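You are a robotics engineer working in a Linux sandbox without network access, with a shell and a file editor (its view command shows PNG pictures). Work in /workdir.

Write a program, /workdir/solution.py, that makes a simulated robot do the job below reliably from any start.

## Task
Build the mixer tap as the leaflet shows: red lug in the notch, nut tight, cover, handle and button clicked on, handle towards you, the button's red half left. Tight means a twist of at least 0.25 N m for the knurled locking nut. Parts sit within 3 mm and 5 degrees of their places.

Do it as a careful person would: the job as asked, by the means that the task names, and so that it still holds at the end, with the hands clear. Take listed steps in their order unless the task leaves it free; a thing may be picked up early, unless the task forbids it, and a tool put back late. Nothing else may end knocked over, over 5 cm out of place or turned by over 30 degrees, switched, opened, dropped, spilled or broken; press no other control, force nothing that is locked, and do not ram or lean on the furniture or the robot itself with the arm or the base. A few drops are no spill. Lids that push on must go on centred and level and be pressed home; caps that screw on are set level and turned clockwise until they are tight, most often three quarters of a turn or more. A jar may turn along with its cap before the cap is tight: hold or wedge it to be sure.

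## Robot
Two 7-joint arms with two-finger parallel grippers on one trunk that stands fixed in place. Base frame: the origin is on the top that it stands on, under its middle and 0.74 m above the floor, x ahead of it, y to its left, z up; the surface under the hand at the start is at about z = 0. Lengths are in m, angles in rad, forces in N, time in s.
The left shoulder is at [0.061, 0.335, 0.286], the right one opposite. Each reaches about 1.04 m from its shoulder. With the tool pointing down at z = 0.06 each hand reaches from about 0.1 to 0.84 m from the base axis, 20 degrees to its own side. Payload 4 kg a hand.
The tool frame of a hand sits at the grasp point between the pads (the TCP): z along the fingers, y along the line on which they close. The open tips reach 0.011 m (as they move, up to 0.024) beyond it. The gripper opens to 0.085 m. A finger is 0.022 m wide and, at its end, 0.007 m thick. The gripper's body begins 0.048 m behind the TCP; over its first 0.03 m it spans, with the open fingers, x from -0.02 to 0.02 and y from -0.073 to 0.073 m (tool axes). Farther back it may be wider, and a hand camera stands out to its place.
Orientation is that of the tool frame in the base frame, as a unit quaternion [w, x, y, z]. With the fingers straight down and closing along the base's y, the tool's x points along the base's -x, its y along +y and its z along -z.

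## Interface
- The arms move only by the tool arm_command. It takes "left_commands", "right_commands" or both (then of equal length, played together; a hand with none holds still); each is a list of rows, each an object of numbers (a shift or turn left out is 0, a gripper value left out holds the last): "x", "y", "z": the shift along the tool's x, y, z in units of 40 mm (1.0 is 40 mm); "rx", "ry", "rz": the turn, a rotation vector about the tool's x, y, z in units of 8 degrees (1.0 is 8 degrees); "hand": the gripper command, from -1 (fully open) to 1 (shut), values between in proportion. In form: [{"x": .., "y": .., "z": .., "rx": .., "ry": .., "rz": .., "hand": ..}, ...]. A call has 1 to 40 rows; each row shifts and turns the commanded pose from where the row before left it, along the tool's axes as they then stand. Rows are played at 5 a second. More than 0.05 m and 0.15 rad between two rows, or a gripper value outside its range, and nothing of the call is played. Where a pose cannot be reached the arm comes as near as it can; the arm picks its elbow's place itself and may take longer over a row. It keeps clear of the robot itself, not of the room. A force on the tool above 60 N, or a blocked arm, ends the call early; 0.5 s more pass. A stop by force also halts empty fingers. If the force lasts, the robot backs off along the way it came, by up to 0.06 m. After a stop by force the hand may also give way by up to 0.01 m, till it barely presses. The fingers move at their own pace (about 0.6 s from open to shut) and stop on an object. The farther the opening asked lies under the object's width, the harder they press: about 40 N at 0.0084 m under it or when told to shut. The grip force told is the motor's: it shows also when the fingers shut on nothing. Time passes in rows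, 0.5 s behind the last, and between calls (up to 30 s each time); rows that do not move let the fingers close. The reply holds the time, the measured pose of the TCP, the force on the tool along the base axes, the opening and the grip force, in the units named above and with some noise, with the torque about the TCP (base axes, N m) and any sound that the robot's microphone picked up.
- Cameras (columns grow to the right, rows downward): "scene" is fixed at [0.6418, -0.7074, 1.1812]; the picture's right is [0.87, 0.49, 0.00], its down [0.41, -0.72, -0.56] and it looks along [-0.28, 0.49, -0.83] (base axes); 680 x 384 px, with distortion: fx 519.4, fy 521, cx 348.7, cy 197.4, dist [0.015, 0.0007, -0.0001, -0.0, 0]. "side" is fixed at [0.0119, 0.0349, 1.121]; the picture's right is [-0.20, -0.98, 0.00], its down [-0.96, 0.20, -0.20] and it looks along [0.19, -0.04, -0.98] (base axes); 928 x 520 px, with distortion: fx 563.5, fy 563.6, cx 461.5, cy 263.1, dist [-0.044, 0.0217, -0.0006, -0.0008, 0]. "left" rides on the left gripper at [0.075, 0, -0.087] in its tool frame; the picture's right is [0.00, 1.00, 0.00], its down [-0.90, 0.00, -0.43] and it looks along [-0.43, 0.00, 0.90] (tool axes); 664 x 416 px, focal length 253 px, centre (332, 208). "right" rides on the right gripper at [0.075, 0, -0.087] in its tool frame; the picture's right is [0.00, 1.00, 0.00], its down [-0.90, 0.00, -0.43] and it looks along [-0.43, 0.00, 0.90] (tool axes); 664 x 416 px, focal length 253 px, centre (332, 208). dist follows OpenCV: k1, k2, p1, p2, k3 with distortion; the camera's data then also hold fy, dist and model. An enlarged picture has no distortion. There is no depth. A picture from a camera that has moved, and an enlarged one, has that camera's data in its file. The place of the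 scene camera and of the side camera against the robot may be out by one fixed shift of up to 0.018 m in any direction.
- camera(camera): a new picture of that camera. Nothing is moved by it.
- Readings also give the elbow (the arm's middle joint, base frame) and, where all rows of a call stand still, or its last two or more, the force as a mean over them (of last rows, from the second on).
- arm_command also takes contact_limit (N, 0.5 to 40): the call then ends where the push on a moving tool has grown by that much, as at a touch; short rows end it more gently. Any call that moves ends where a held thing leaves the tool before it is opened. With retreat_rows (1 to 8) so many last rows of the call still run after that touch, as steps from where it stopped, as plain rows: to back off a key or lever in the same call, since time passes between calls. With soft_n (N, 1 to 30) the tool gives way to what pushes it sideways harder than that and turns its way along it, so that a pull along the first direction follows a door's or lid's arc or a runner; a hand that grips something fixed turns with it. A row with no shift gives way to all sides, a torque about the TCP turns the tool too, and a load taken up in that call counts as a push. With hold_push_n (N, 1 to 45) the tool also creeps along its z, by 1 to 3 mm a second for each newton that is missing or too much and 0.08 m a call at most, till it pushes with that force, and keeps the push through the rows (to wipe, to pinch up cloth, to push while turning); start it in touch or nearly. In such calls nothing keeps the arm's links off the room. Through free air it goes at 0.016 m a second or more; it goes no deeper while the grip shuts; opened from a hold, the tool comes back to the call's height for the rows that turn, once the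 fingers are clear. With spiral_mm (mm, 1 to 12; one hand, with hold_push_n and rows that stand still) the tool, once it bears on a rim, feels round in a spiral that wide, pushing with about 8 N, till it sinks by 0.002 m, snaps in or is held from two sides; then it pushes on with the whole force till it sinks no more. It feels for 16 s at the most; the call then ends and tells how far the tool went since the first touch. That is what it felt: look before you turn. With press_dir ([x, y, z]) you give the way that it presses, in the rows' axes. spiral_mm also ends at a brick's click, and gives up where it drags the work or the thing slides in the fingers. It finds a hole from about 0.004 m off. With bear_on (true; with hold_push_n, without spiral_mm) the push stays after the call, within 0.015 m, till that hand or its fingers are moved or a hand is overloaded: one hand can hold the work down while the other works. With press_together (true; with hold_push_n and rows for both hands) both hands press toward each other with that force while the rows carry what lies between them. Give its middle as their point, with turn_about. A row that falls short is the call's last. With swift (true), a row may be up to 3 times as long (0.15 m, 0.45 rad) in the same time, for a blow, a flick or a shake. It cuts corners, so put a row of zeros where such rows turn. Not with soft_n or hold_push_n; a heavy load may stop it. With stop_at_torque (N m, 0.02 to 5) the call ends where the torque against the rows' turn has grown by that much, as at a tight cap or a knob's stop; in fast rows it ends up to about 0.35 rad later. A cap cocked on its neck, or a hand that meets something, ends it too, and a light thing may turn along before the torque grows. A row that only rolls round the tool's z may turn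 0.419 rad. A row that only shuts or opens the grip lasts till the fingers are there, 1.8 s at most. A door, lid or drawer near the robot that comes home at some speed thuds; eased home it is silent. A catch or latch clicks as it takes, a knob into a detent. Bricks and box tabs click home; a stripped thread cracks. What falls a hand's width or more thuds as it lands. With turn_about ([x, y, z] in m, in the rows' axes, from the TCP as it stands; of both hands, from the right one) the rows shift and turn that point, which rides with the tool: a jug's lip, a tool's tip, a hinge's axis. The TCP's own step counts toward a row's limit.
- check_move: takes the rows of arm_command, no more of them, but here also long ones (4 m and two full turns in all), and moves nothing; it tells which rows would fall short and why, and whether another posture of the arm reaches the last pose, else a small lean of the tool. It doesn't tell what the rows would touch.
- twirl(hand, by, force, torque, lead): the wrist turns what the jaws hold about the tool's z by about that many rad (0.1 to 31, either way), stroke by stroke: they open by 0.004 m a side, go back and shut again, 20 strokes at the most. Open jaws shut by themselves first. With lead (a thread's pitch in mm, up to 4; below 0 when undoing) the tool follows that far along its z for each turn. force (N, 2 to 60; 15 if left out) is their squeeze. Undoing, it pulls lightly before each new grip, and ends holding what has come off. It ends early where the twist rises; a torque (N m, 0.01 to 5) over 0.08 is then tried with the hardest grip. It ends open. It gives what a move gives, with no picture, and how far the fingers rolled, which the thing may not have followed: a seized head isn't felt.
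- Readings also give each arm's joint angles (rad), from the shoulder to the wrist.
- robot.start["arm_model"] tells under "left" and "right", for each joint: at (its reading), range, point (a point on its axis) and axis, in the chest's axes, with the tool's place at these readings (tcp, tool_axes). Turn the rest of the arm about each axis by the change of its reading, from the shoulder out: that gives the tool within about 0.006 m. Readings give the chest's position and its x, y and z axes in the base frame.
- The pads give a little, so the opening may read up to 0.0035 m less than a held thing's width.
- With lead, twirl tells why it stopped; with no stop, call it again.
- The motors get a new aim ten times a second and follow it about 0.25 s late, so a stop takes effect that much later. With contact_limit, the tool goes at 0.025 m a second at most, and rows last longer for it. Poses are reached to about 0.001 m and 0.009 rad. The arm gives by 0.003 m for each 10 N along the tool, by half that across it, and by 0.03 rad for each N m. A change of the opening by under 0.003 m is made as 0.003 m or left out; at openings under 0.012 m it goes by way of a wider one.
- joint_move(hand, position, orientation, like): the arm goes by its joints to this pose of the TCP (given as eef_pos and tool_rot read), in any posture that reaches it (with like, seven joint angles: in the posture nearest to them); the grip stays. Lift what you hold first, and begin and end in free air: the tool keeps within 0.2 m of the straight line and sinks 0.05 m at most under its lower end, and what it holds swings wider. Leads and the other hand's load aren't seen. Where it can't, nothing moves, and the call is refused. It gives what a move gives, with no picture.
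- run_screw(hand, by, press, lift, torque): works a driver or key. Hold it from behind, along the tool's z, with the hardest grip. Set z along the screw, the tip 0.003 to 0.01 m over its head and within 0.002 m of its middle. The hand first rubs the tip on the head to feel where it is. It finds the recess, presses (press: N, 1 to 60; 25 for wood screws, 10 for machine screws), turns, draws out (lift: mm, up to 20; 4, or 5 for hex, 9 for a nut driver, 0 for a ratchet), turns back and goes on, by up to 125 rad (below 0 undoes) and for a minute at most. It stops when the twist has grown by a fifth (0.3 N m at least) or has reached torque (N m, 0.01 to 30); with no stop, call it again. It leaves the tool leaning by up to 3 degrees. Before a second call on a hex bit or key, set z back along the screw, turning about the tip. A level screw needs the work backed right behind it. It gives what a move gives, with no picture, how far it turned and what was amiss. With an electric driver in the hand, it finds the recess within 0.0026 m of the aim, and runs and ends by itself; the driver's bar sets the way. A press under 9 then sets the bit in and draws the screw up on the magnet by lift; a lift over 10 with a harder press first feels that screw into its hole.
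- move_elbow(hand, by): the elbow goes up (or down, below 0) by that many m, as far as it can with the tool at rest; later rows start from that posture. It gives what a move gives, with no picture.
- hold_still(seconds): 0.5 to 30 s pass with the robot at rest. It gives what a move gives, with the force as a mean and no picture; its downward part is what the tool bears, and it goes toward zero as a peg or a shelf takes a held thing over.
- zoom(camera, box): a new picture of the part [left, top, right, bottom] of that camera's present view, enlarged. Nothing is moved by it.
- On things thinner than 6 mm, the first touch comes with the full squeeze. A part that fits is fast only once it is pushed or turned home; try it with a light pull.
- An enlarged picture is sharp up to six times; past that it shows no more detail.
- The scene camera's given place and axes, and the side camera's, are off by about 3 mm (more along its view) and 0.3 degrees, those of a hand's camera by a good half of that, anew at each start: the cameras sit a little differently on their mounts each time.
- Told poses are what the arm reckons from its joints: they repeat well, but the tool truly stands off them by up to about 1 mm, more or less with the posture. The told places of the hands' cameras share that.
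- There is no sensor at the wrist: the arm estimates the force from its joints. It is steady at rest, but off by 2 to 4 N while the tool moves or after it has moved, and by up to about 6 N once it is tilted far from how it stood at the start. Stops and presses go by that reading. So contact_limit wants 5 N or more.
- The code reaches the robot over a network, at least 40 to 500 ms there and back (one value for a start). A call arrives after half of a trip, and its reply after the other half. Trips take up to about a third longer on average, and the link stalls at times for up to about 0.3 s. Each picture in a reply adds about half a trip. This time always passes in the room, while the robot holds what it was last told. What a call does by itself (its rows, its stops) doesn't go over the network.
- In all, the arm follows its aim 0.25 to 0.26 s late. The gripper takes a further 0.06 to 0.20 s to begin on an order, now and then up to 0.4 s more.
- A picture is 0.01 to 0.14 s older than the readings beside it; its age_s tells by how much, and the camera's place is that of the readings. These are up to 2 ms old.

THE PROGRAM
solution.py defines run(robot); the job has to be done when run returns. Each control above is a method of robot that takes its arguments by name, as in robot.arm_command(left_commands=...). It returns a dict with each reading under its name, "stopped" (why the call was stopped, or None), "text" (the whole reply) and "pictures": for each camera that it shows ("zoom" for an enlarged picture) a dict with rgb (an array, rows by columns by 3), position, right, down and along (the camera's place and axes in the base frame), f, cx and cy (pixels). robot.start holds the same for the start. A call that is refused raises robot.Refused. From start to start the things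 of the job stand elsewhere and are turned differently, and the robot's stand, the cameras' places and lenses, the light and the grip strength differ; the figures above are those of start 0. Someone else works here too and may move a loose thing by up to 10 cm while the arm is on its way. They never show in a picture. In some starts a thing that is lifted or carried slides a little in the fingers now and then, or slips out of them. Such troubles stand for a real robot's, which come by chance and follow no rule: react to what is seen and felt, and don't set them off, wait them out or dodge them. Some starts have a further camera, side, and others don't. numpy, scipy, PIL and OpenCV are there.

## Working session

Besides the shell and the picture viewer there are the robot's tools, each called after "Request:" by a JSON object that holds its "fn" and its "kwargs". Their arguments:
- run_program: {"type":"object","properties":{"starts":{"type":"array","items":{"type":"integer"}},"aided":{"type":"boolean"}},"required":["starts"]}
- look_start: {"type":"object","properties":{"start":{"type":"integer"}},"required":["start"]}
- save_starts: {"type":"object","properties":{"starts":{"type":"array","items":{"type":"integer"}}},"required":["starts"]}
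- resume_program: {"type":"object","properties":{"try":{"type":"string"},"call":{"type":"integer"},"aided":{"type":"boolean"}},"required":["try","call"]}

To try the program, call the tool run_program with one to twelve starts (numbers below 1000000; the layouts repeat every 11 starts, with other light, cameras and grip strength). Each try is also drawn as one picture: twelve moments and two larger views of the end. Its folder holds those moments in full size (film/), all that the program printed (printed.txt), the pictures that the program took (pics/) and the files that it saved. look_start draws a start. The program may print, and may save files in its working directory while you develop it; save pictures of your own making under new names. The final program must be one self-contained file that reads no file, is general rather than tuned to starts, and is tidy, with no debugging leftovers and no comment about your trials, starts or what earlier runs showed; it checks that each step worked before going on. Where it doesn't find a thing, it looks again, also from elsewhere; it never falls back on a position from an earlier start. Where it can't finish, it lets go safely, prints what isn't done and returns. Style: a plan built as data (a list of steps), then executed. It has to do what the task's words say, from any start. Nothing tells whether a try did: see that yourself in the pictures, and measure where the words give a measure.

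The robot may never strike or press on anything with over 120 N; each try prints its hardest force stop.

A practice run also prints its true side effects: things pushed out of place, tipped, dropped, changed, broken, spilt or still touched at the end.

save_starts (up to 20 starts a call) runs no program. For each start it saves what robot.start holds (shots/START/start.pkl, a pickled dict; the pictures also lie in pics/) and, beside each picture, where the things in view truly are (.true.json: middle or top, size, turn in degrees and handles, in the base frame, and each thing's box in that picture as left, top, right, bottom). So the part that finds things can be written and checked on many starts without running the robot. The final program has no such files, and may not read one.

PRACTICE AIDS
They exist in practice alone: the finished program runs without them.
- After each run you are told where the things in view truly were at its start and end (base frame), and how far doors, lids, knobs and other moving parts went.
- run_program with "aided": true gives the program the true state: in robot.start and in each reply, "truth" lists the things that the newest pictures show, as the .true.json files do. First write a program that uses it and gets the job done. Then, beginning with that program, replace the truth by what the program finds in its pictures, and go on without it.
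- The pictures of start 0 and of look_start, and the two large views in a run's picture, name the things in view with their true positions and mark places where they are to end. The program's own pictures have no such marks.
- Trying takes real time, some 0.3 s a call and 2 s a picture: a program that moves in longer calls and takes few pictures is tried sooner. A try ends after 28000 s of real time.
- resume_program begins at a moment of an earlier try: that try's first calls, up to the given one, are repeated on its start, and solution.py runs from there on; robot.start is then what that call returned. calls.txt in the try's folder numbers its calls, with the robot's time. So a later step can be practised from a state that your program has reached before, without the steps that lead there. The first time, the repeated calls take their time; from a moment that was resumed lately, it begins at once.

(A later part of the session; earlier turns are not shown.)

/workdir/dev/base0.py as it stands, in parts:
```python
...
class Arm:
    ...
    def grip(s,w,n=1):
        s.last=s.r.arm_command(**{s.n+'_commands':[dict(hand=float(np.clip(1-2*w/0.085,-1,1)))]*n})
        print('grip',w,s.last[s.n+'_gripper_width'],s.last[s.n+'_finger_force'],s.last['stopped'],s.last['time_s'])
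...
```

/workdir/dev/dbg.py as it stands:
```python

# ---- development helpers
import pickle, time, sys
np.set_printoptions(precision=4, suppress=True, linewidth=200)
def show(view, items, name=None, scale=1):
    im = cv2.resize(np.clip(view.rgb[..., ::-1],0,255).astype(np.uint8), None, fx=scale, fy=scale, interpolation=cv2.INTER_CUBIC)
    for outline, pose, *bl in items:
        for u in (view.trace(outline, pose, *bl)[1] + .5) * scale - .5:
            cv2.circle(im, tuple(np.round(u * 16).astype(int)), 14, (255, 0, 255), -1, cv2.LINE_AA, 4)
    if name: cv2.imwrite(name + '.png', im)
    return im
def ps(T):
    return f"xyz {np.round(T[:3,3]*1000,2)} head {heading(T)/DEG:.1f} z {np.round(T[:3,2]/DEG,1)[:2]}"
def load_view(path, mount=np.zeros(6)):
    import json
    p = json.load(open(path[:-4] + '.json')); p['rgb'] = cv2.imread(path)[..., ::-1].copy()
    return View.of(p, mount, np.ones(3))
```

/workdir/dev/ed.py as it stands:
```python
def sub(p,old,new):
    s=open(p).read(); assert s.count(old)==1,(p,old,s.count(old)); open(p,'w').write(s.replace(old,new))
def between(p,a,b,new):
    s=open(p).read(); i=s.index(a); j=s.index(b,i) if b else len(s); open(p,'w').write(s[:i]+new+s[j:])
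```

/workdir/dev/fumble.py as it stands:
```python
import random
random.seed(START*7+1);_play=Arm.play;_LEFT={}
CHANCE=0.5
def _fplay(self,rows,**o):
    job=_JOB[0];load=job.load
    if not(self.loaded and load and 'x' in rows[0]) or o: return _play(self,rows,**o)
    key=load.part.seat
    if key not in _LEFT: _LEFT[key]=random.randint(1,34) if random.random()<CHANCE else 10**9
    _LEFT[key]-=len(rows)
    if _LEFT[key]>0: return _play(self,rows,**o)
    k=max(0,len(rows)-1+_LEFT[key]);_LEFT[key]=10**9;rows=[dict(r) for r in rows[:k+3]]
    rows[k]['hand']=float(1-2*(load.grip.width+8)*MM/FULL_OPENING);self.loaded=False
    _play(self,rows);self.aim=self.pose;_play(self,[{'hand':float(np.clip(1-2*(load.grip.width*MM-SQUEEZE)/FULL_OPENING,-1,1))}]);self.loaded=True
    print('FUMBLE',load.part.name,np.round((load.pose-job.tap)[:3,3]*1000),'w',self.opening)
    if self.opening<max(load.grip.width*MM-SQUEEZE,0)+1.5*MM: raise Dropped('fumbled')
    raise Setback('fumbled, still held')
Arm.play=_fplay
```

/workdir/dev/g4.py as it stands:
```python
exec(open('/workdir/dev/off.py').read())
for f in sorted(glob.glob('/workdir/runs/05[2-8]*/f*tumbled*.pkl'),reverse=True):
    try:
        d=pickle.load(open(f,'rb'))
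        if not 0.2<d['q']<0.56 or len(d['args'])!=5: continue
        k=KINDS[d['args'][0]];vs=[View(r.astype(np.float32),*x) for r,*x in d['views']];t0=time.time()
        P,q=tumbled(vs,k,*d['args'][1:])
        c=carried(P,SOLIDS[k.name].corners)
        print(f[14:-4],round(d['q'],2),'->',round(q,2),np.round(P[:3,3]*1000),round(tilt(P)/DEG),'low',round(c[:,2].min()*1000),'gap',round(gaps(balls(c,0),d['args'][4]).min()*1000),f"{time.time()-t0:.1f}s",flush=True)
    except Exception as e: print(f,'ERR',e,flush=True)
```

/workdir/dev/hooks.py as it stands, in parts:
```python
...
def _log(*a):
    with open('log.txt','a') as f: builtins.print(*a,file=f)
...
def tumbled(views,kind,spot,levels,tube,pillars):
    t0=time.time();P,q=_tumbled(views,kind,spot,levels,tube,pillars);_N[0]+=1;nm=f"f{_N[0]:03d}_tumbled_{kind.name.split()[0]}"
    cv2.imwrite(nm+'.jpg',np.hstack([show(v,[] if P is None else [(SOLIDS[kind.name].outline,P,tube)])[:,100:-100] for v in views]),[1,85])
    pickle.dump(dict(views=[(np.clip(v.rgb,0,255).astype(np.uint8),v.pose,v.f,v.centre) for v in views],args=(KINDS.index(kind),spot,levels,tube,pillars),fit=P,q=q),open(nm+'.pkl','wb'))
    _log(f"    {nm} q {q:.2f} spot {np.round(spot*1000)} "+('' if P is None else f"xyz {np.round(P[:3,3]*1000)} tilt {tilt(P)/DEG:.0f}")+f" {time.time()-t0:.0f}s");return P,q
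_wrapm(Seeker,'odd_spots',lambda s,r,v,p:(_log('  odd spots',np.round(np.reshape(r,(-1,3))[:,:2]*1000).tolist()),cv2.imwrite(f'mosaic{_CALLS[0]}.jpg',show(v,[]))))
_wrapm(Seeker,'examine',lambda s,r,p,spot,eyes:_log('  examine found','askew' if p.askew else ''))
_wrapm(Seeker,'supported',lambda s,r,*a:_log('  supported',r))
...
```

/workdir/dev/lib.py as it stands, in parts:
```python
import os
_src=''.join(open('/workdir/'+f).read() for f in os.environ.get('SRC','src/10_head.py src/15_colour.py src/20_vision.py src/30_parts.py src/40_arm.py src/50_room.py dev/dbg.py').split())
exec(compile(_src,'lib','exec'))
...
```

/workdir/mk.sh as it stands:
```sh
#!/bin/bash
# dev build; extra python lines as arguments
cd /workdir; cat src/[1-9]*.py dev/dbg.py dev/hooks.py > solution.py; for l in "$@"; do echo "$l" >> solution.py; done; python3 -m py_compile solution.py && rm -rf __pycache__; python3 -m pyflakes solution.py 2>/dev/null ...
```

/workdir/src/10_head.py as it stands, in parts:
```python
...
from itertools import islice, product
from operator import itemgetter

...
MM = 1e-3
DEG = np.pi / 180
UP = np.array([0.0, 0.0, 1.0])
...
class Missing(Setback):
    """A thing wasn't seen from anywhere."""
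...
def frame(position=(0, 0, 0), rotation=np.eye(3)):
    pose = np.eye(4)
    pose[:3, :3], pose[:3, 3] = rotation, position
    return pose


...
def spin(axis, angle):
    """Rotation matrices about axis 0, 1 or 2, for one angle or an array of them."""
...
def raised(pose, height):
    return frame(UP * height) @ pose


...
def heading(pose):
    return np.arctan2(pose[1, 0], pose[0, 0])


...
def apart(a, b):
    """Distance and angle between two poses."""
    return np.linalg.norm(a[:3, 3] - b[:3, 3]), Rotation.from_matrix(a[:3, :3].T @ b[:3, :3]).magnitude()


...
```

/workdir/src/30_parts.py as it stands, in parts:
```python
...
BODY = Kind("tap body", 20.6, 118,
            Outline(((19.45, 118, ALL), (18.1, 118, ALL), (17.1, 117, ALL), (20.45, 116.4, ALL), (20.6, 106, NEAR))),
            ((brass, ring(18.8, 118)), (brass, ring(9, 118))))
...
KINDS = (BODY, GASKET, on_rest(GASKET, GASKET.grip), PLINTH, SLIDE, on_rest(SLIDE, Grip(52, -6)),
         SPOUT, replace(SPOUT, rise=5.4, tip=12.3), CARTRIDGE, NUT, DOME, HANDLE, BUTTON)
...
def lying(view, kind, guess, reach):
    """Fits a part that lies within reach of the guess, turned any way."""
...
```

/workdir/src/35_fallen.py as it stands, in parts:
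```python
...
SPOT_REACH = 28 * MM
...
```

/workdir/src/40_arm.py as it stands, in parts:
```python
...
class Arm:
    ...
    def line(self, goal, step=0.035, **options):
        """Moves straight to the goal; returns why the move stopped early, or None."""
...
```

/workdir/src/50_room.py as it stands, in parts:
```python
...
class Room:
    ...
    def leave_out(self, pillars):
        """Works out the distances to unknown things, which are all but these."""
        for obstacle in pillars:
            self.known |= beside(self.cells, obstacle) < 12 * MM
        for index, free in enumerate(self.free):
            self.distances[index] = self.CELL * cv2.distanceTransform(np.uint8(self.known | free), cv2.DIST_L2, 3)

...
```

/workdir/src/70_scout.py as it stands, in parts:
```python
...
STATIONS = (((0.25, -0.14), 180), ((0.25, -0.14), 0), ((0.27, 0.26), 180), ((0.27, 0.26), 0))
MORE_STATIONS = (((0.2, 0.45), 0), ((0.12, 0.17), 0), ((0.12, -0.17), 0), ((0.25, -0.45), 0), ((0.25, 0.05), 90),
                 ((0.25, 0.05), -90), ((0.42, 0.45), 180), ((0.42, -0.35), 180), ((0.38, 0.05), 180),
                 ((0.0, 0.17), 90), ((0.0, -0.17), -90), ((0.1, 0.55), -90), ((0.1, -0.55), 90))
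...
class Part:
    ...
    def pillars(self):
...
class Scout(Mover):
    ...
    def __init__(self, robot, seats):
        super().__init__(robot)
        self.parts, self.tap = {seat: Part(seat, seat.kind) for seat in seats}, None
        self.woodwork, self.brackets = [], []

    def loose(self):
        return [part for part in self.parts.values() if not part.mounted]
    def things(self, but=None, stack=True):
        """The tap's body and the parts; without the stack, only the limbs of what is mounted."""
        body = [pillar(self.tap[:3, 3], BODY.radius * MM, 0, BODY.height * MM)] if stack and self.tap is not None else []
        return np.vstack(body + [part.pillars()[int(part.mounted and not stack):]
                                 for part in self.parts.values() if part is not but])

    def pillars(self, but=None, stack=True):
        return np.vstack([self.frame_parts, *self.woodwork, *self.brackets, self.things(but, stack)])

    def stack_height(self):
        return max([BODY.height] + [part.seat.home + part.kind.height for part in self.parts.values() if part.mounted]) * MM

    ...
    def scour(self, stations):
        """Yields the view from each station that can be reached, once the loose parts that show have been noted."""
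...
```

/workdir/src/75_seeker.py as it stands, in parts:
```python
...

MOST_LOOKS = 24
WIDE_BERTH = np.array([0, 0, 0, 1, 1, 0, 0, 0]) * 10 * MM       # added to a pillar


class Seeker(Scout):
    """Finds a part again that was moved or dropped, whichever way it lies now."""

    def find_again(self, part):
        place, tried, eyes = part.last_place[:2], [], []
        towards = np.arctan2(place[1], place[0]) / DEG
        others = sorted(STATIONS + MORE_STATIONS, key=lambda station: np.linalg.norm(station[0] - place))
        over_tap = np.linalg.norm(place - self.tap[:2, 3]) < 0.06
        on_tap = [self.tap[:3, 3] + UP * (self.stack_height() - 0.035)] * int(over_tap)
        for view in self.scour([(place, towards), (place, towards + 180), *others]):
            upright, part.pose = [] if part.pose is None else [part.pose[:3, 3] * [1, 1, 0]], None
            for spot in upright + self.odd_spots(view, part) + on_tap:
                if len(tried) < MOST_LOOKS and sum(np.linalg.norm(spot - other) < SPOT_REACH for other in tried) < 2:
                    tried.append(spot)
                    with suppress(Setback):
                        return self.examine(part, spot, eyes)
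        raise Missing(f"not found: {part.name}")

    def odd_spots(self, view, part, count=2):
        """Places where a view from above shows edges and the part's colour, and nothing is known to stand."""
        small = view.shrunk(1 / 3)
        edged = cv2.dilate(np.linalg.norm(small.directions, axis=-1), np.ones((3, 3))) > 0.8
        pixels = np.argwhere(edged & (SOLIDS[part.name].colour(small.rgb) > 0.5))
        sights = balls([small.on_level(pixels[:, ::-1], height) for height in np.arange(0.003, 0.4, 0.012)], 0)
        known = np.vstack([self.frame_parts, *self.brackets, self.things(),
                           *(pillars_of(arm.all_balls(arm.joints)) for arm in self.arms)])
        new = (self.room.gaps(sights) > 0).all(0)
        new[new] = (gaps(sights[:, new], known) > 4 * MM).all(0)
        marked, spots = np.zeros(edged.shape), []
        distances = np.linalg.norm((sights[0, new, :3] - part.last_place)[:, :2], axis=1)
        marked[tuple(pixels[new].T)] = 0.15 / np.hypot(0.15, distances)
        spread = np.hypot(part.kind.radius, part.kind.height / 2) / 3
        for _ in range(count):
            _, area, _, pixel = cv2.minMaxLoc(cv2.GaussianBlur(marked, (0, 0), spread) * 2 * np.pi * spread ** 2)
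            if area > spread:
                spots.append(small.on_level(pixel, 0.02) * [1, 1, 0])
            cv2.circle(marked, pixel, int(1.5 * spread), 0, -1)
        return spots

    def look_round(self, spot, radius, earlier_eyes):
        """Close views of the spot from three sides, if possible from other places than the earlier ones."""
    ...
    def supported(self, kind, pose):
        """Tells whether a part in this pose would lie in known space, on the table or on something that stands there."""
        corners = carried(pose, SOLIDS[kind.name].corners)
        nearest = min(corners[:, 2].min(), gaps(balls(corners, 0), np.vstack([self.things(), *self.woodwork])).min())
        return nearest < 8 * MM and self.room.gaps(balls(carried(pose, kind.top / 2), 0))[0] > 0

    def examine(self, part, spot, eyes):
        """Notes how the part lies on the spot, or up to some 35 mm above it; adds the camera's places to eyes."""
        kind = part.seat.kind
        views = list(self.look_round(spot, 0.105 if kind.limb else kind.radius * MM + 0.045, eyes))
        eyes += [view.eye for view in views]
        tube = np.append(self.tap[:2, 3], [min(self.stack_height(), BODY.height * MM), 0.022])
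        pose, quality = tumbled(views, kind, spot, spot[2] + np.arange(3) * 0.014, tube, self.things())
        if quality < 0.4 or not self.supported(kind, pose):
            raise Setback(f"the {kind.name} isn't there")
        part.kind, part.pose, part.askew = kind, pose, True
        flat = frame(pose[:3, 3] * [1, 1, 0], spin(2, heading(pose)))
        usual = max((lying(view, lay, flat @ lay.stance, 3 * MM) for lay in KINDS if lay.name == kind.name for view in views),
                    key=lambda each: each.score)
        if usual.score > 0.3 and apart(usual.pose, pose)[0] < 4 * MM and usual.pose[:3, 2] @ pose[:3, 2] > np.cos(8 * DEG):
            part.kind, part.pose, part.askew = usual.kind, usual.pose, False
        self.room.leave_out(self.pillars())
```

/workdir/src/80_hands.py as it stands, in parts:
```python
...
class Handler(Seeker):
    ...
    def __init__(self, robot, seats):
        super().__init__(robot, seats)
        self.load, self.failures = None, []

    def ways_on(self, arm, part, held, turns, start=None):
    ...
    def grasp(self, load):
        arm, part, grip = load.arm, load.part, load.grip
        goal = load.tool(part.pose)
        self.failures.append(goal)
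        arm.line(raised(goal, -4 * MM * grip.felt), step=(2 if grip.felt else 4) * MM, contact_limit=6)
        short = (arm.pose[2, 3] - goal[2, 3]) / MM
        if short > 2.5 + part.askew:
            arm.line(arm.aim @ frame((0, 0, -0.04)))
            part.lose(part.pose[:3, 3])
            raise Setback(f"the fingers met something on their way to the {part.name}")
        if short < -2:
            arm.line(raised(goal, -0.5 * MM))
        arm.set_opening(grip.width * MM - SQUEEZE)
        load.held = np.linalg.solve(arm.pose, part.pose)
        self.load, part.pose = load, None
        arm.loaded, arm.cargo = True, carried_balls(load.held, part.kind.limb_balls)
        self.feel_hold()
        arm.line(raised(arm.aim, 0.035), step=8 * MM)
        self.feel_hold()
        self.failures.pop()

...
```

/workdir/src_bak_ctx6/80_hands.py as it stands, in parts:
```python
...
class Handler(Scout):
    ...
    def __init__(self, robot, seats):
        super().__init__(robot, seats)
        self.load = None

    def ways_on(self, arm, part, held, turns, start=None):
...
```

View /workdir/my/m.png

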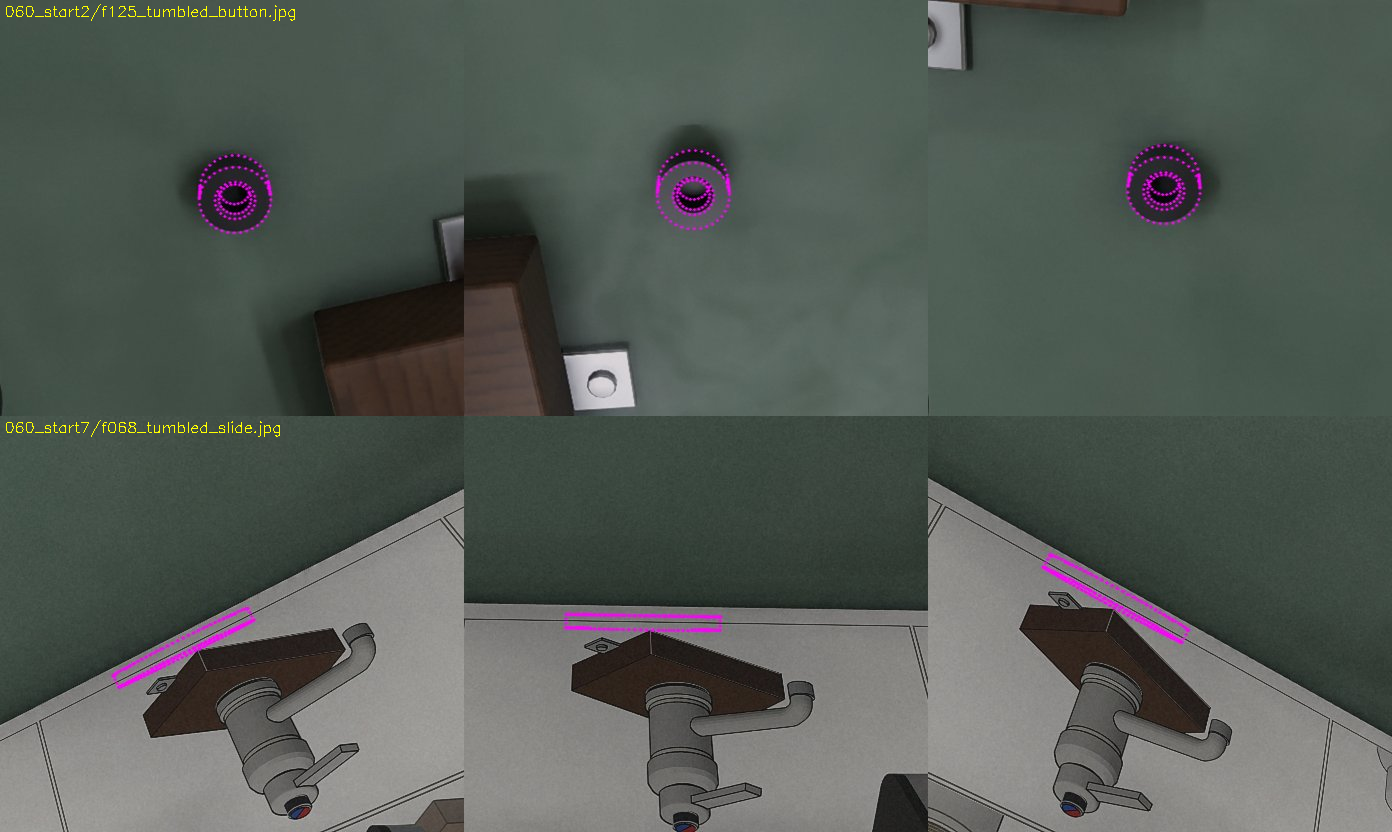

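```bash
cd /workdir && pkill -f dev/g4.py; python3 - <<'E'
exec(open('dev/ed.py').read())
between('src/75_seeker.py','MOST_LOOKS','    def odd_spots','''MOST_LOOKS = 24
CLEAR_FIT, FAINT_FIT = 0.58, 0.4
WIDE_BERTH = np.array([0, 0, 0, 1, 1, 0, 0, 0]) * 10 * MM       # added to a pillar


@dataclass
class Find:
    """How a part was seen to lie, and how clearly."""
    score: float = 0
    kind: Kind = None
    pose: np.ndarray = None
    askew: bool = True


class Seeker(Scout):
    """Finds a part again that was moved or dropped, whichever way it lies now."""

    def find_again(self, part):
        """Looks on till the part is seen clearly; the longer it has looked, the fainter a fit will do."""
        best, eyes = Find(), []
        for count, spot in enumerate(islice(self.likely_spots(part), MOST_LOOKS)):
            with suppress(Setback):
                best = max(best, self.examine(part.seat.kind, spot, eyes), key=attrgetter("score"))
            if best.score > max(CLEAR_FIT - 0.015 * count, FAINT_FIT):
                break
        if best.score < FAINT_FIT:
            raise Missing(f"not found: {part.name}")
        part.kind, part.pose, part.askew = best.kind, best.pose, best.askew
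        self.room.leave_out(self.pillars())

    def likely_spots(self, part):
        """Goes from station to station and yields the spots that are worth a close look, none more than twice."""
        place, given = part.last_place[:2], []
        towards = np.arctan2(place[1], place[0]) / DEG
        others = sorted(STATIONS + MORE_STATIONS, key=lambda station: np.linalg.norm(station[0] - place))
        over_tap = np.linalg.norm(place - self.tap[:2, 3]) < 0.06
        on_tap = [self.tap[:3, 3] + UP * (self.stack_height() - 0.035)] * int(over_tap)
        for view in self.scour([(place, towards), (place, towards + 180), *others]):
            upright, part.pose = [] if part.pose is None else [part.pose[:3, 3] * [1, 1, 0]], None
            for spot in upright + self.odd_spots(view, part) + on_tap:
                if sum(np.linalg.norm(spot - other) < SPOT_REACH for other in given) < 2:
                    given.append(spot)
                    yield spot

''')
between('src/75_seeker.py','    def examine',None,'''    def examine(self, kind, spot, eyes):
        """Fits a part that lies on the spot or up to some 35 mm above it; adds the camera's places to eyes."""
        views = list(self.look_round(spot, 0.105 if kind.limb else kind.radius * MM + 0.045, eyes))
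        eyes += [view.eye for view in views]
        tube = np.append(self.tap[:2, 3], [min(self.stack_height(), BODY.height * MM), 0.022])
        pose, quality = tumbled(views, kind, spot, spot[2] + np.arange(3) * 0.014, tube, self.things())
        if quality < FAINT_FIT or not self.supported(kind, pose):
            return Find()
        if any(apart(pose, failure)[0] < 0.045 for failure in self.failures):
            quality = max(quality - 0.1, FAINT_FIT)
        flat = frame(pose[:3, 3] * [1, 1, 0], spin(2, heading(pose)))
        usual = max((lying(view, lay, flat @ lay.stance, 3 * MM)
                     for lay in KINDS if lay.name == kind.name for view in views), key=attrgetter("score"))
        alike = apart(usual.pose, pose)[0] < 4 * MM and usual.pose[:3, 2] @ pose[:3, 2] > np.cos(8 * DEG)
        if alike and usual.score > 0.3:
            return Find(max(quality, usual.score), usual.kind, usual.pose, askew=False)
        return Find(quality, kind, pose)


''')
sub('src/10_head.py','from operator import itemgetter','from operator import attrgetter, itemgetter')
sub('src/80_hands.py',"""        self.load, self.failures = None, []
""","""        self.load = None
""")
sub('src/70_scout.py',"""        self.woodwork, self.brackets = [], []
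""","""        self.woodwork, self.brackets = [], []
        self.failures = []      # tool poses at which a grip didn't get the part
""")
sub('src/80_hands.py',"""        self.failures.append(goal)
""","""        self.failures.append(goal)
        if grip.felt and part.askew:
            arm.line(raised(goal, 3 * MM), step=4 * MM, contact_limit=6)
""")
sub('dev/hooks.py',"lambda s,r,p,spot,eyes:_log('  examine found','askew' if p.askew else '')","lambda s,r,p,spot,eyes:_log(f'  examine {r.score:.2f}','askew' if r.askew else '')")
E
cat src/15_colour.py src/20_vision.py
```

```text
# ---------------------------------------------------------------- colours

TABLE_COLOUR = np.array([84.0, 100.0, 89.5])


def hues(colours):
    """By how much green outweighs red, and blue (log ratios)."""
    logs = np.log(colours + 4)
    return logs[..., 1] - logs[..., 0], logs[..., 1] - logs[..., 2]


def ramp(values, zero, one):
    return np.clip((values - zero) / (one - zero), 0, 1)


def colour_gain(rgb, otherwise):
    """The gain that gives the green table its standard colour, if enough of it is in the picture."""
    smooth = cv2.GaussianBlur(rgb.astype(np.float32), (0, 0), 1.5)
    a, b = hues(smooth)
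    green = (a > 0) & (b > 0) & (a + b > 0.23) & (a + b < 0.6) & (smooth[..., 1] > 45)
    return TABLE_COLOUR / np.median(smooth[green], axis=0) if green.mean() > 0.1 else otherwise


def table(colours):
    a, b = hues(colours)
    return ramp(np.hypot(np.minimum(a - 0.17, (a - 0.17) / 2), (b - 0.11) / 1.5), 0.11, 0.06) * ramp(b, 0.03, 0.06)


def steel(colours):
    a, b = hues(colours)
    return ramp(np.hypot(a, b / 1.5), 0.25, 0.15) * (1 - table(colours)) * (colours[..., 1] > 0)


def white(colours):
    return steel(colours) * ramp(colours[..., 1], 90, 140)


def black(colours):
    return steel(colours) * ramp(colours[..., 1], 110, 80)


def glare(colours):
    return ramp(colours.min(-1), 130, 170)


def brass(colours):
    a, b = hues(colours)
    return np.maximum(ramp(b, 0.06, 0.2) * ramp(a, 0.12, 0.04), 0.7 * glare(colours))


def yellow(colours):
    return brass(colours) * ramp(hues(colours)[1], 0.5, 0.75)


def wood(colours):
    a, b = hues(colours)
    return ramp(b, 0.04, 0.14) * ramp(a, -0.03, -0.15)


def no_wood(colours):
    return 1 - wood(colours)


def red(colours):
    a, b = hues(colours)
    return ramp(-a - np.maximum(b, 0), 0.1, 0.5)


def blue(colours):
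    return ramp(-hues(colours)[1], 0.05, 0.3)


# ---------------------------------------------------------------- pictures and edge fitting

ALL, NEAR, FAR = 0, 0.2, -0.6      # arcs of a circle, by the cosine of their ends' angle from the camera's side


@dataclass(frozen=True)
class Outline:
    """The edges that a thing shows, in its own frame and in mm."""
    circles: tuple = ()     # radius, height and the arc that shows
    rods: tuple = ()        # radius and end points of cylinders, which show their silhouettes
    lines: tuple = ()       # pairs of end points
    profile: tuple = ()     # radius and height of the corners of a round body that hides the edges behind it

    @classmethod
    def of_body(cls, *profile, rods=(), lines=()):
        """All edges of a round body, to be seen from any side; the profile runs upward on its outer walls."""
        walls = tuple((radius, (0, 0, low), (0, 0, high)) for (radius, low), (next_radius, high) in zip(profile, profile[1:])
                      if radius == next_radius and high > low)
        return cls(tuple((radius, height, ALL) for radius, height in profile if radius), walls + rods, lines, profile)

    @cached_property
    def section(self):
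        """The inside of the body, by height and radius, in cells of 0.2 mm."""
        corners = np.round(np.array(self.profile) * 5).astype(np.int32) + (0, 1)
        section = cv2.fillPoly(np.zeros(corners.max(0)[::-1] + 2, np.uint8), [corners], 1)
        return cv2.erode(section, np.ones((5, 5))) > 0

    def hides(self, points, eye):
        sights = (points[:, None] / MM + unit(eye - points)[:, None] * np.arange(0.8, 70, 1.6)[:, None]) * 5
        rows, columns = np.array(self.section.shape) - 1
        return self.section[np.clip(sights[..., 2] + 1.5, 0, rows).astype(int),
                            np.minimum(np.hypot(sights[..., 0], sights[..., 1]) + 0.5, columns).astype(int)].any(1)

    def seen_from(self, eye):
        """Points on the edges and their tangents, for a camera at eye."""
        points, tangents = [], []
        for radius, height, side in self.circles:
            ring = circle(radius * MM, height * MM, int(np.clip(3.5 * radius, 24, 84)))
            ring = ring[np.sign(side) * (unit(ring[:, :2]) @ unit(eye[:2])) >= abs(side)]
            points.append(ring)
            tangents.append(unit(np.cross(UP, ring)))
        lines = [np.array(line) * MM for line in self.lines]
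        for radius, *ends in self.rods:
            ends = np.array(ends) * MM
            axis = unit(ends[1] - ends[0])
            sight = eye - ends[0] - axis * ((eye - ends[0]) @ axis)
            share = radius * MM / np.linalg.norm(sight)
            for sign in (-1, 1) if share < 0.5 else ():
                normal = share * unit(sight) + sign * np.sqrt(1 - share ** 2) * np.cross(axis, unit(sight))
                lines.append(ends + radius * MM * normal)
        for start, end in lines:
            count = int(np.clip(np.linalg.norm(end - start) / MM, 4, 30))
            points.append(np.linspace(start, end, count))
            tangents.append(np.tile(unit(end - start), (count, 1)))
        points, tangents = np.vstack(points), np.vstack(tangents)
        shown = ~self.hides(points, eye) if self.profile else slice(None)
        return points[shown], tangents[shown]


class View:
    """An undistorted picture and the pose of the camera that took it."""

    def __init__(self, rgb, pose, f, centre):
        self.rgb, self.pose, self.f, self.centre = rgb, pose, f, np.array(centre, float)
        self.eye, self.size = pose[:3, 3], np.array(rgb.shape[1::-1])

    @classmethod
    def of(cls, picture, mount, gain):
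        axes = Rotation.from_matrix(np.column_stack([picture[key] for key in ("right", "down", "along")]))
        pose = frame(picture["position"], axes.as_matrix()) @ twist(mount)
        return cls((picture["rgb"] * gain).astype(np.float32), pose, picture["f"], (picture["cx"], picture["cy"]))

    @classmethod
    def from_above(cls, views, pixel=MM):
        """Joins pictures from one place into one that looks straight down, where level circles are round."""
        eye = views[0].eye
        half = int(1.3 * eye[2] / pixel)
        whole = cls(np.zeros((2 * half, 2 * half, 3), np.float32), hands_down(eye, 0), eye[2] / pixel, (half, half))
        for view in views:
            warp = view.lens @ view.pose[:3, :3].T @ whole.pose[:3, :3] @ np.linalg.inv(whole.lens)
            cv2.warpPerspective(view.rgb, warp, whole.rgb.shape[:2], whole.rgb,
                                cv2.INTER_LINEAR | cv2.WARP_INVERSE_MAP, cv2.BORDER_TRANSPARENT)
        return whole

    def shrunk(self, factor):
        rgb = cv2.resize(self.rgb, None, fx=factor, fy=factor, interpolation=cv2.INTER_AREA)
        return View(rgb, self.pose, self.f * factor, (self.centre + 0.5) * factor - 0.5)

    @property
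    def lens(self):
        return np.array([[self.f, 0, self.centre[0]], [0, self.f, self.centre[1]], [0, 0, 1]])

    def project(self, points):
        local = (np.asarray(points) - self.eye) @ self.pose[:3, :3]
        return self.centre + self.f * local[..., :2] / np.maximum(local[..., 2:], 1e-3)

    def ray(self, pixels):
        flat = (np.asarray(pixels, float) - self.centre) / self.f
        return np.concatenate([flat, np.ones(flat.shape[:-1] + (1,))], axis=-1) @ self.pose[:3, :3].T

    def on_level(self, pixels, height):
        rays = self.ray(pixels)
        return self.eye + rays * (height - self.eye[2]) / rays[..., 2:]

    def holds(self, pixels, margin=2):
        return np.all((pixels >= margin) & (pixels < self.size - margin), axis=-1)

    def sample(self, image, pixels):
        flat = np.asarray(pixels, np.float32).reshape(-1, np.shape(pixels)[-2], 2)
        values = cv2.remap(image, flat, None, cv2.INTER_LINEAR)
        return values.reshape(np.shape(pixels)[:-1] + image.shape[2:])

    def colours(self, points):
        return self.sample(self.smooth, self.project(points))

    @cached_property
    def smooth(self):
        return cv2.GaussianBlur(self.rgb, (0, 0), 1.0)

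    @cached_property
    def bare(self):
        return table(self.smooth)

    @cached_property
    def slopes(self):
        """The colour gradients along the columns and rows, in units of the picture's grain."""
        level = np.sqrt(self.smooth + 8)
        across, down = cv2.Sobel(level, cv2.CV_32F, 1, 0), cv2.Sobel(level, cv2.CV_32F, 0, 1)
        size = np.sqrt((across ** 2 + down ** 2).sum(-1))
        grain = max(np.percentile(size[size > 0], 35), 0.1)
        return across / grain, down / grain

    @cached_property
    def directions(self):
        """Cosine and sine of twice the edge direction, fading to zero where there is no edge."""
        across, down = self.slopes
        xx, yy, xy = (across ** 2).sum(-1), (down ** 2).sum(-1), (across * down).sum(-1)
        return cv2.GaussianBlur(np.dstack([xx - yy, 2 * xy]) / (xx + yy + 16)[..., None], (0, 0), 0.8)

    def passes(self, points, tube):
        """Whether the lines of sight to the points miss an upright tube, given as x, y, top and radius."""
        rays = self.eye - points
        below = (tube[2] - points[:, 2]) / rays[:, 2]
        nearest = np.clip(((tube[:2] - points[:, :2]) * rays[:, :2]).sum(1) / (rays[:, :2] ** 2).sum(1), 0, below)
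        return (below < 0) | (np.linalg.norm((points + nearest[:, None] * rays)[:, :2] - tube[:2], axis=1) > tube[3])

    def trace(self, outline, pose, tube=None):
        """The outline's points in view, their pixels, the normals there, and how many points aren't behind the tube."""
        points, tangents = outline.seen_from(np.linalg.solve(pose, np.append(self.eye, 1))[:3])
        points = carried(pose, points)
        pixels = self.project(points)
        along = unit(self.project(points + tangents @ pose[:3, :3].T * 1e-4) - pixels)
        unhidden = np.ones(len(points), bool) if tube is None else self.passes(points, tube)
        shown = self.holds(pixels) & unhidden
        return points[shown], pixels[shown], along[shown, ::-1] * [1, -1], unhidden.sum()

    def agreement(self, pixels, normals, span):
        """How well edges with these normals meet the picture's, summed, for each shift of up to span pixels."""
        padded = cv2.copyMakeBorder(self.directions, *[span + 1] * 4, cv2.BORDER_CONSTANT)
        windows = np.lib.stride_tricks.sliding_window_view(padded[1:, 1:], (2 * span + 1,) * 2, axis=(0, 1))
        doubled = np.column_stack([normals[:, 0] ** 2 - normals[:, 1] ** 2, 2 * normals[:, 0] * normals[:, 1]])
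        score = np.zeros(windows.shape[3:], np.float32)
        for (column, row), (cosine, sine) in zip(np.round(pixels).astype(int).tolist(), doubled.tolist()):
            score += cosine * windows[row, column, 0] + sine * windows[row, column, 1]
        return score

    def nearest_edges(self, pixels, normals, span):
        """For each pixel, the offset along its normal to the likeliest edge, and the trust in it (0 to 1)."""
        steps = np.arange(-span - 0.5, span + 1, 0.5)
        probes = pixels[:, None] + steps[:, None] * normals[:, None]
        across, down = (self.sample(slope, probes) for slope in self.slopes)
        nx, ny = normals[:, None, :1], normals[:, None, 1:]
        strength = np.linalg.norm(across * nx + down * ny, axis=-1)
        sideways = np.linalg.norm(down * nx - across * ny, axis=-1)
        before, middle, after = strength[:, :-2], strength[:, 1:-1], strength[:, 2:]
        trust = (middle >= before) * (middle > after) * middle ** 2 / (middle ** 2 + 4 * sideways[:, 1:-1] ** 2 + 9)
        best = np.arange(len(pixels)), np.argmax(trust * np.exp(-0.5 * (steps[1:-1] / span) ** 2), axis=1)
        bend = np.minimum(before[best] - 2 * middle[best] + after[best], -1e-6)
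        return steps[1:-1][best[1]] + np.clip(0.25 * (before[best] - after[best]) / bend, -0.5, 0.5), trust[best]


def scan(view, outline, guesses, reach, level=True, tube=None):
    """The guess, shifted by up to reach across the line of sight (or on its level), that best meets the edges."""
    span = int(np.ceil(reach * view.f / np.linalg.norm(guesses[0][:3, 3] - view.eye)))
    best = (-np.inf, guesses[0])
    for guess in guesses:
        points, pixels, normals, count = view.trace(outline, guess, tube)
        if len(points) < 10:
            continue
        _, top, _, where = cv2.minMaxLoc(view.agreement(pixels, normals, span) / count)
        if top > best[0]:
            middle = points.mean(0)
            pixel = view.project(middle) + np.array(where) - span
            moved = (view.on_level(pixel, middle[2]) if level
                     else view.eye + view.ray(pixel) * ((middle - view.eye) @ view.pose[:3, 2]))
            best = (top, frame(moved - middle) @ guess)
    return best[1]


def refine(views, outline, pose, doubt, tube=None, axes=np.eye(3)):
    """Fits the pose to the edges; doubt holds the spread of its shift along the axes and of its turn about them.

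    Returns the pose and the share of the outline that lies on an edge.
    """
    both = np.kron(np.eye(2), axes)
    stiffness, change = both @ np.diag(1 / np.asarray(doubt, float) ** 2) @ both.T, np.zeros(6)
    for span in (4, 4, 3, 3, 2, 2, 2, 1.5):
        traces = [view.trace(outline, pose, tube)[:3] for view in views]
        if min(len(points) for points, _, _ in traces) < 10:
            return pose, 0.0
        pivot, equations = traces[0][0].mean(0), []
        for view, (points, pixels, normals) in zip(views, traces):
            pull = np.stack([((view.project(points + step) - pixels) * normals).sum(-1) / 1e-5
                             for step in np.eye(3) * 1e-5], axis=-1)
            equations.append((np.hstack([pull, np.cross(points - pivot, pull)]), *view.nearest_edges(pixels, normals, span)))
        rows, offsets, trust = (np.concatenate(each) for each in zip(*equations))
        weighted = rows.T * (trust / (1 + (3 * offsets / span) ** 2))
        step = np.linalg.solve(weighted @ rows + stiffness, weighted @ offsets - stiffness @ change)
        change += step
        pose = frame(pivot) @ twist(step) @ frame(-pivot) @ pose
    return pose, float(np.mean(trust * (np.abs(offsets) < 1.2)))
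```

```bash
cd /workdir && ./mk.sh "$(cat dev/fumble.py)"
```

```text
(no output)
```

Request:
{"fn": "run_program", "kwargs": {"starts": [11,15,19,23,27,31]}}

```text
start 11: the program ran to its end; ended at 1140 s after 615 calls; force stops 0; side effects: none; picture: runs/061_start11/film.png
truly, at the start (base frame, m): base gasket middle [0.3, 0.277, 0.016], turned -103.0 degrees; plinth ring middle [0.454, 0.182, 0.007], turned -124.0 degrees; slide ring middle [0.281, 0.193, 0.016], turned -103.0 degrees; swivel spout middle [0.135, -0.094, 0.025], turned 175.0 degrees; slide ring middle [0.262, 0.109, 0.016], turned -103.0 degrees; valve cartridge middle [0.385, -0.094, 0.036], turned 128.0 degrees; knurled locking nut middle [0.179, 0.221, 0.008], turned -7.0 degrees; dome cover middle [0.334, -0.371, 0.012], turned 140.0 degrees; tap handle middle [0.205, -0.274, 0.017], turned 72.0 degrees; hot and cold button middle [0.342, -0.294, 0.006], turned -140.0 degrees; tap carton middle [0.63, 0.37, 0.035], turned -86.0 degrees; mixer tap leaflet middle [0.596, -0.152, 0.133], turned -97.0 degrees; ring rest middle [0.281, 0.193, 0.007], turned -103.0 degrees
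truly, at the end (base frame, m): base gasket middle [0.254, -0.1, 0.032], turned -46.0 degrees; plinth ring middle [0.256, -0.1, 0.041], turned -179.0 degrees; slide ring middle [0.254, -0.1, 0.105], turned -175.0 degrees; swivel spout middle [0.177, -0.101, 0.086], turned -89.0 degrees; slide ring middle [0.254, -0.101, 0.05], turned -105.0 degrees; valve cartridge middle [0.254, -0.1, 0.116], turned -90.0 degrees; knurled locking nut middle [0.255, -0.1, 0.115], turned -27.0 degrees; dome cover middle [0.255, -0.1, 0.12], turned -161.0 degrees; tap handle middle [0.221, -0.101, 0.153], turned -89.0 degrees; hot and cold button middle [0.256, -0.1, 0.164], turned -90.0 degrees; prop block middle [0.225, -0.423, 0.017], turned -90.0 degrees; mixer tap leaflet middle [0.596, -0.152, 0.133], turned -97.0 degrees; ring rest middle [0.279, 0.193, 0.007], turned -101.0 degrees
FUMBLE plinth ring [ 35.  74. 131.] w 0.0461
plinth ring on the gasket: fumbled
spout on: the part slipped out of the fingers
FUMBLE nut [-35. 150. 115.] w 0.0376
nut tight: fumbled
FUMBLE handle [ -83. -164.   21.] w 0.0284
handle clicked on, towards the robot: fumbled
The tap is built.

start 15: the program ran to its end; ended at 1047 s after 498 calls; force stops 0; side effects: none; picture: runs/061_start15/film.png
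truly, at the start (base frame, m): base gasket middle [0.201, 0.278, 0.016], turned -93.0 degrees; plinth ring middle [-0.029, 0.094, 0.007], turned -91.0 degrees; slide ring middle [0.195, 0.192, 0.016], turned -93.0 degrees; swivel spout middle [0.263, -0.058, 0.037], turned -156.0 degrees; slide ring middle [0.19, 0.106, 0.016], turned -93.0 degrees; valve cartridge middle [0.248, 0.391, 0.036], turned 154.0 degrees; knurled locking nut middle [0.403, 0.224, 0.008], turned 101.0 degrees; dome cover middle [0.354, -0.421, 0.012], turned 2.0 degrees; tap handle middle [0.21, -0.241, 0.017], turned 87.0 degrees; hot and cold button middle [0.285, -0.325, 0.006], turned -10.0 degrees; mixer tap leaflet middle [0.51, -0.047, 0.133], turned -86.0 degrees; tap carton middle [0.58, 0.42, 0.035], turned -86.0 degrees; ring rest middle [0.195, 0.192, 0.007], turned -93.0 degrees
truly, at the end (base frame, m): base gasket middle [0.205, -0.049, 0.032], turned -18.0 degrees; plinth ring middle [0.205, -0.05, 0.041], turned -178.0 degrees; slide ring middle [0.206, -0.05, 0.049], turned -74.0 degrees; swivel spout middle [0.127, -0.049, 0.086], turned -91.0 degrees; slide ring middle [0.204, -0.05, 0.105], turned 80.0 degrees; valve cartridge middle [0.204, -0.049, 0.116], turned -90.0 degrees; knurled locking nut middle [0.205, -0.05, 0.115], turned 51.0 degrees; dome cover middle [0.205, -0.05, 0.12], turned 78.0 degrees; tap handle middle [0.171, -0.049, 0.153], turned -91.0 degrees; hot and cold button middle [0.205, -0.049, 0.164], turned -90.0 degrees; prop block middle [0.175, -0.373, 0.017], turned -90.0 degrees; mixer tap leaflet middle [0.51, -0.047, 0.133], turned -86.0 degrees; ring rest middle [0.2, 0.193, 0.007], turned -92.0 degrees
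FUMBLE slide ring [ -0.  31. 135.] w 0.0408
upper slide ring on: fumbled
FUMBLE dome cover [  1.  -0. 140.] w 0.0452
dome cover clicked on: fumbled
FUMBLE button [ 26. -91. 163.] w 0.0076
button clicked on, red half left: fumbled
The tap is built.

start 19: the program ran to its end; ended at 2140 s after 1061 calls; force stops 0; side effects: none; picture: runs/061_start19/film.png
truly, at the start (base frame, m): base gasket middle [0.214, 0.234, 0.016], turned -91.0 degrees; plinth ring middle [0.412, 0.079, 0.007], turned 0.0 degrees; slide ring middle [0.213, 0.148, 0.016], turned -91.0 degrees; swivel spout middle [0.083, -0.157, 0.025], turned -178.0 degrees; slide ring middle [0.212, 0.062, 0.016], turned -91.0 degrees; valve cartridge middle [0.294, 0.062, 0.036], turned 72.0 degrees; knurled locking nut middle [0.147, -0.017, 0.008], turned 103.0 degrees; dome cover middle [0.278, -0.321, 0.012], turned -118.0 degrees; tap handle middle [0.345, -0.195, 0.017], turned -155.0 degrees; hot and cold button middle [0.417, -0.357, 0.006], turned -107.0 degrees; mixer tap leaflet middle [0.588, -0.047, 0.133], turned -82.0 degrees; ring rest middle [0.213, 0.148, 0.007], turned -91.0 degrees; tap carton middle [0.63, 0.37, 0.035], turned -86.0 degrees; prop block middle [0.225, -0.423, 0.017], turned -90.0 degrees
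truly, at the end (base frame, m): base gasket middle [0.255, -0.101, 0.032], turned -46.0 degrees; plinth ring middle [0.255, -0.1, 0.041], turned -63.0 degrees; slide ring middle [0.255, -0.1, 0.105], turned -151.0 degrees; swivel spout middle [0.177, -0.1, 0.087], turned -90.0 degrees; slide ring middle [0.255, -0.1, 0.049], turned -74.0 degrees; valve cartridge middle [0.254, -0.1, 0.116], turned -93.0 degrees; knurled locking nut middle [0.255, -0.1, 0.115], turned 88.0 degrees; dome cover middle [0.255, -0.1, 0.12], turned -158.0 degrees; tap handle middle [0.221, -0.1, 0.153], turned -90.0 degrees; hot and cold button middle [0.255, -0.1, 0.164], turned -90.0 degrees; ring rest middle [0.216, 0.146, 0.007], turned -89.0 degrees; mixer tap leaflet middle [0.588, -0.047, 0.133], turned -82.0 degrees; prop block middle [0.221, -0.427, 0.017], turned -92.0 degrees
FUMBLE gasket [-21. 178. 132.] w 0.0
gasket on the body: fumbled
FUMBLE cartridge [  6.  24. 135.] w 0.0
cartridge in, its red lug in the notch: fumbled
cartridge in, its red lug in the notch: the part slipped out of the fingers
cartridge in, its red lug in the notch: the part slipped out of the fingers
FUMBLE nut [ -0.  -2. 157.] w 0.0376
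nut tight: fumbled
nut tight: the nut isn't to be seen on the tap
FUMBLE dome cover [  5. -60. 169.] w 0.0456
dome cover clicked on: fumbled
dome cover clicked on: the part slipped out of the fingers
The tap is built.

start 23: the program ran to its end; ended at 1002 s after 572 calls; force stops 0; side effects: none; picture: runs/061_start23/film.png
truly, at the start (base frame, m): base gasket middle [0.168, 0.331, 0.016], turned -85.0 degrees; plinth ring middle [0.076, 0.201, 0.007], turned -134.0 degrees; slide ring middle [0.175, 0.245, 0.016], turned -85.0 degrees; swivel spout middle [0.372, -0.063, 0.025], turned -178.0 degrees; slide ring middle [0.183, 0.16, 0.016], turned -85.0 degrees; valve cartridge middle [0.252, 0.268, 0.036], turned -156.0 degrees; knurled locking nut middle [0.305, 0.115, 0.008], turned -144.0 degrees; dome cover middle [0.295, -0.397, 0.012], turned -138.0 degrees; tap handle middle [0.18, -0.289, 0.017], turned 110.0 degrees; hot and cold button middle [0.416, -0.338, 0.006], turned -84.0 degrees; mixer tap leaflet middle [0.543, -0.056, 0.133], turned -98.0 degrees; tap carton middle [0.58, 0.42, 0.035], turned -86.0 degrees; ring rest middle [0.175, 0.245, 0.007], turned -85.0 degrees
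truly, at the end (base frame, m): base gasket middle [0.205, -0.05, 0.032], turned -63.0 degrees; plinth ring middle [0.205, -0.05, 0.041], turned 107.0 degrees; slide ring middle [0.204, -0.051, 0.105], turned 0.0 degrees; swivel spout middle [0.127, -0.051, 0.086], turned -90.0 degrees; slide ring middle [0.205, -0.05, 0.049], turned -124.0 degrees; valve cartridge middle [0.204, -0.05, 0.116], turned -90.0 degrees; knurled locking nut middle [0.205, -0.05, 0.115], turned 165.0 degrees; dome cover middle [0.205, -0.05, 0.12], turned -62.0 degrees; tap handle middle [0.171, -0.051, 0.153], turned -89.0 degrees; hot and cold button middle [0.206, -0.05, 0.164], turned -90.0 degrees; mixer tap leaflet middle [0.543, -0.056, 0.133], turned -98.0 degrees; ring rest middle [0.175, 0.248, 0.007], turned -86.0 degrees; prop block middle [0.175, -0.373, 0.017], turned -90.0 degrees
FUMBLE gasket [ 32. 415.  86.] w 0.0
gasket on the body: fumbled
FUMBLE slide ring [ -1.  15. 135.] w 0.0404
lower slide ring on: fumbled
lower slide ring on: the slide ring isn't to be seen on the tap
FUMBLE spout [169. -97.  33.] w 0.0404
spout on: fumbled
FUMBLE handle [ -56. -250.   28.] w 0.0284
handle clicked on, towards the robot: fumbled
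The tap is built.

start 27: the program ran to its end; ended at 1463 s after 661 calls; force stops 0; side effects: none; picture: runs/061_start27/film.png
truly, at the start (base frame, m): base gasket middle [0.225, 0.331, 0.016], turned -90.0 degrees; plinth ring middle [0.122, 0.163, 0.007], turned -150.0 degrees; slide ring middle [0.225, 0.245, 0.016], turned -90.0 degrees; swivel spout middle [0.088, -0.219, 0.025], turned -104.0 degrees; slide ring middle [0.225, 0.159, 0.016], turned -90.0 degrees; valve cartridge middle [0.473, 0.393, 0.036], turned 137.0 degrees; knurled locking nut middle [0.322, 0.16, 0.008], turned -77.0 degrees; dome cover middle [0.316, -0.38, 0.012], turned -51.0 degrees; tap handle middle [0.37, -0.1, 0.017], turned -78.0 degrees; hot and cold button middle [0.351, -0.183, 0.006], turned -51.0 degrees; mixer tap leaflet middle [0.564, 0.075, 0.133], turned -86.0 degrees; tap carton middle [0.63, 0.47, 0.035], turned -86.0 degrees; ring rest middle [0.225, 0.245, 0.007], turned -90.0 degrees
truly, at the end (base frame, m): base gasket middle [0.255, 0.0, 0.032], turned 4.0 degrees; plinth ring middle [0.256, 0.0, 0.041], turned 166.0 degrees; slide ring middle [0.255, 0.001, 0.05], turned -132.0 degrees; swivel spout middle [0.177, 0.001, 0.086], turned -90.0 degrees; slide ring middle [0.254, -0.001, 0.105], turned -90.0 degrees; valve cartridge middle [0.254, 0.0, 0.116], turned -90.0 degrees; knurled locking nut middle [0.255, 0.0, 0.115], turned -58.0 degrees; dome cover middle [0.255, 0.0, 0.12], turned 34.0 degrees; tap handle middle [0.221, 0.0, 0.153], turned -91.0 degrees; hot and cold button middle [0.255, 0.0, 0.164], turned -91.0 degrees; prop block middle [0.225, -0.323, 0.017], turned -90.0 degrees; mixer tap leaflet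 middle [0.564, 0.075, 0.133], turned -86.0 degrees; ring rest middle [0.227, 0.246, 0.007], turned -88.0 degrees
FUMBLE gasket [ -0.  -0. 136.] w 0.0
gasket on the body: fumbled
gasket on the body: the gasket isn't to be seen on the tap
gasket on the body: the gasket isn't in the fingers
FUMBLE spout [ -85. -236.   39.] w 0.0404
spout on: fumbled
FUMBLE cartridge [213. 392.  36.] w 0.0
cartridge in, its red lug in the notch: fumbled
FUMBLE dome cover [ 15. -89. 156.] w 0.0456
dome cover clicked on: fumbled
FUMBLE handle [149. -93.  35.] w 0.0283
handle clicked on, towards the robot: fumbled
The tap is built.

start 31: the program ran to its end; ended at 1483 s after 725 calls; force stops 0; side effects: none; picture: runs/061_start31/film.png
truly, at the start (base frame, m): base gasket middle [0.17, 0.272, 0.016], turned -77.0 degrees; plinth ring middle [0.115, -0.091, 0.007], turned -124.0 degrees; slide ring middle [0.189, 0.188, 0.016], turned -77.0 degrees; swivel spout middle [0.222, -0.285, 0.025], turned 15.0 degrees; slide ring middle [0.208, 0.104, 0.016], turned -77.0 degrees; valve cartridge middle [0.107, 0.022, 0.036], turned -150.0 degrees; knurled locking nut middle [0.317, 0.183, 0.008], turned 71.0 degrees; dome cover middle [0.411, -0.333, 0.012], turned -119.0 degrees; tap handle middle [0.312, -0.291, 0.017], turned 2.0 degrees; hot and cold button middle [0.367, -0.241, 0.006], turned -15.0 degrees; mixer tap leaflet middle [0.503, -0.03, 0.133], turned -87.0 degrees; tap carton middle [0.63, 0.37, 0.035], turned -86.0 degrees; ring rest middle [0.189, 0.188, 0.007], turned -77.0 degrees
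truly, at the end (base frame, m): base gasket middle [0.255, -0.1, 0.032], turned -33.0 degrees; plinth ring middle [0.255, -0.099, 0.041], turned -63.0 degrees; slide ring middle [0.254, -0.1, 0.105], turned 56.0 degrees; swivel spout middle [0.177, -0.099, 0.086], turned -90.0 degrees; slide ring middle [0.254, -0.1, 0.049], turned -139.0 degrees; valve cartridge middle [0.253, -0.1, 0.116], turned -90.0 degrees; knurled locking nut middle [0.255, -0.1, 0.115], turned 69.0 degrees; dome cover middle [0.255, -0.1, 0.12], turned -107.0 degrees; tap handle middle [0.221, -0.1, 0.153], turned -90.0 degrees; hot and cold button middle [0.255, -0.1, 0.164], turned -90.0 degrees; mixer tap leaflet middle [0.504, -0.03, 0.133], turned -87.0 degrees; prop block middle [0.225, -0.423, 0.017], turned -90.0 degrees; ring rest middle [0.188, 0.187, 0.007], turned -78.0 degrees
FUMBLE gasket [-79. 346. 125.] w 0.0
gasket on the body: fumbled
FUMBLE spout [ -54. -104.   38.] w 0.0403
spout on: fumbled
FUMBLE nut [  0.   1. 157.] w 0.0372
nut tight: fumbled
FUMBLE dome cover [ 42. -62. 167.] w 0.0459
dome cover clicked on: fumbled
FUMBLE button [ 37. -48. 182.] w 0.0081
button clicked on, red half left: fumbled
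The tap is built.
```

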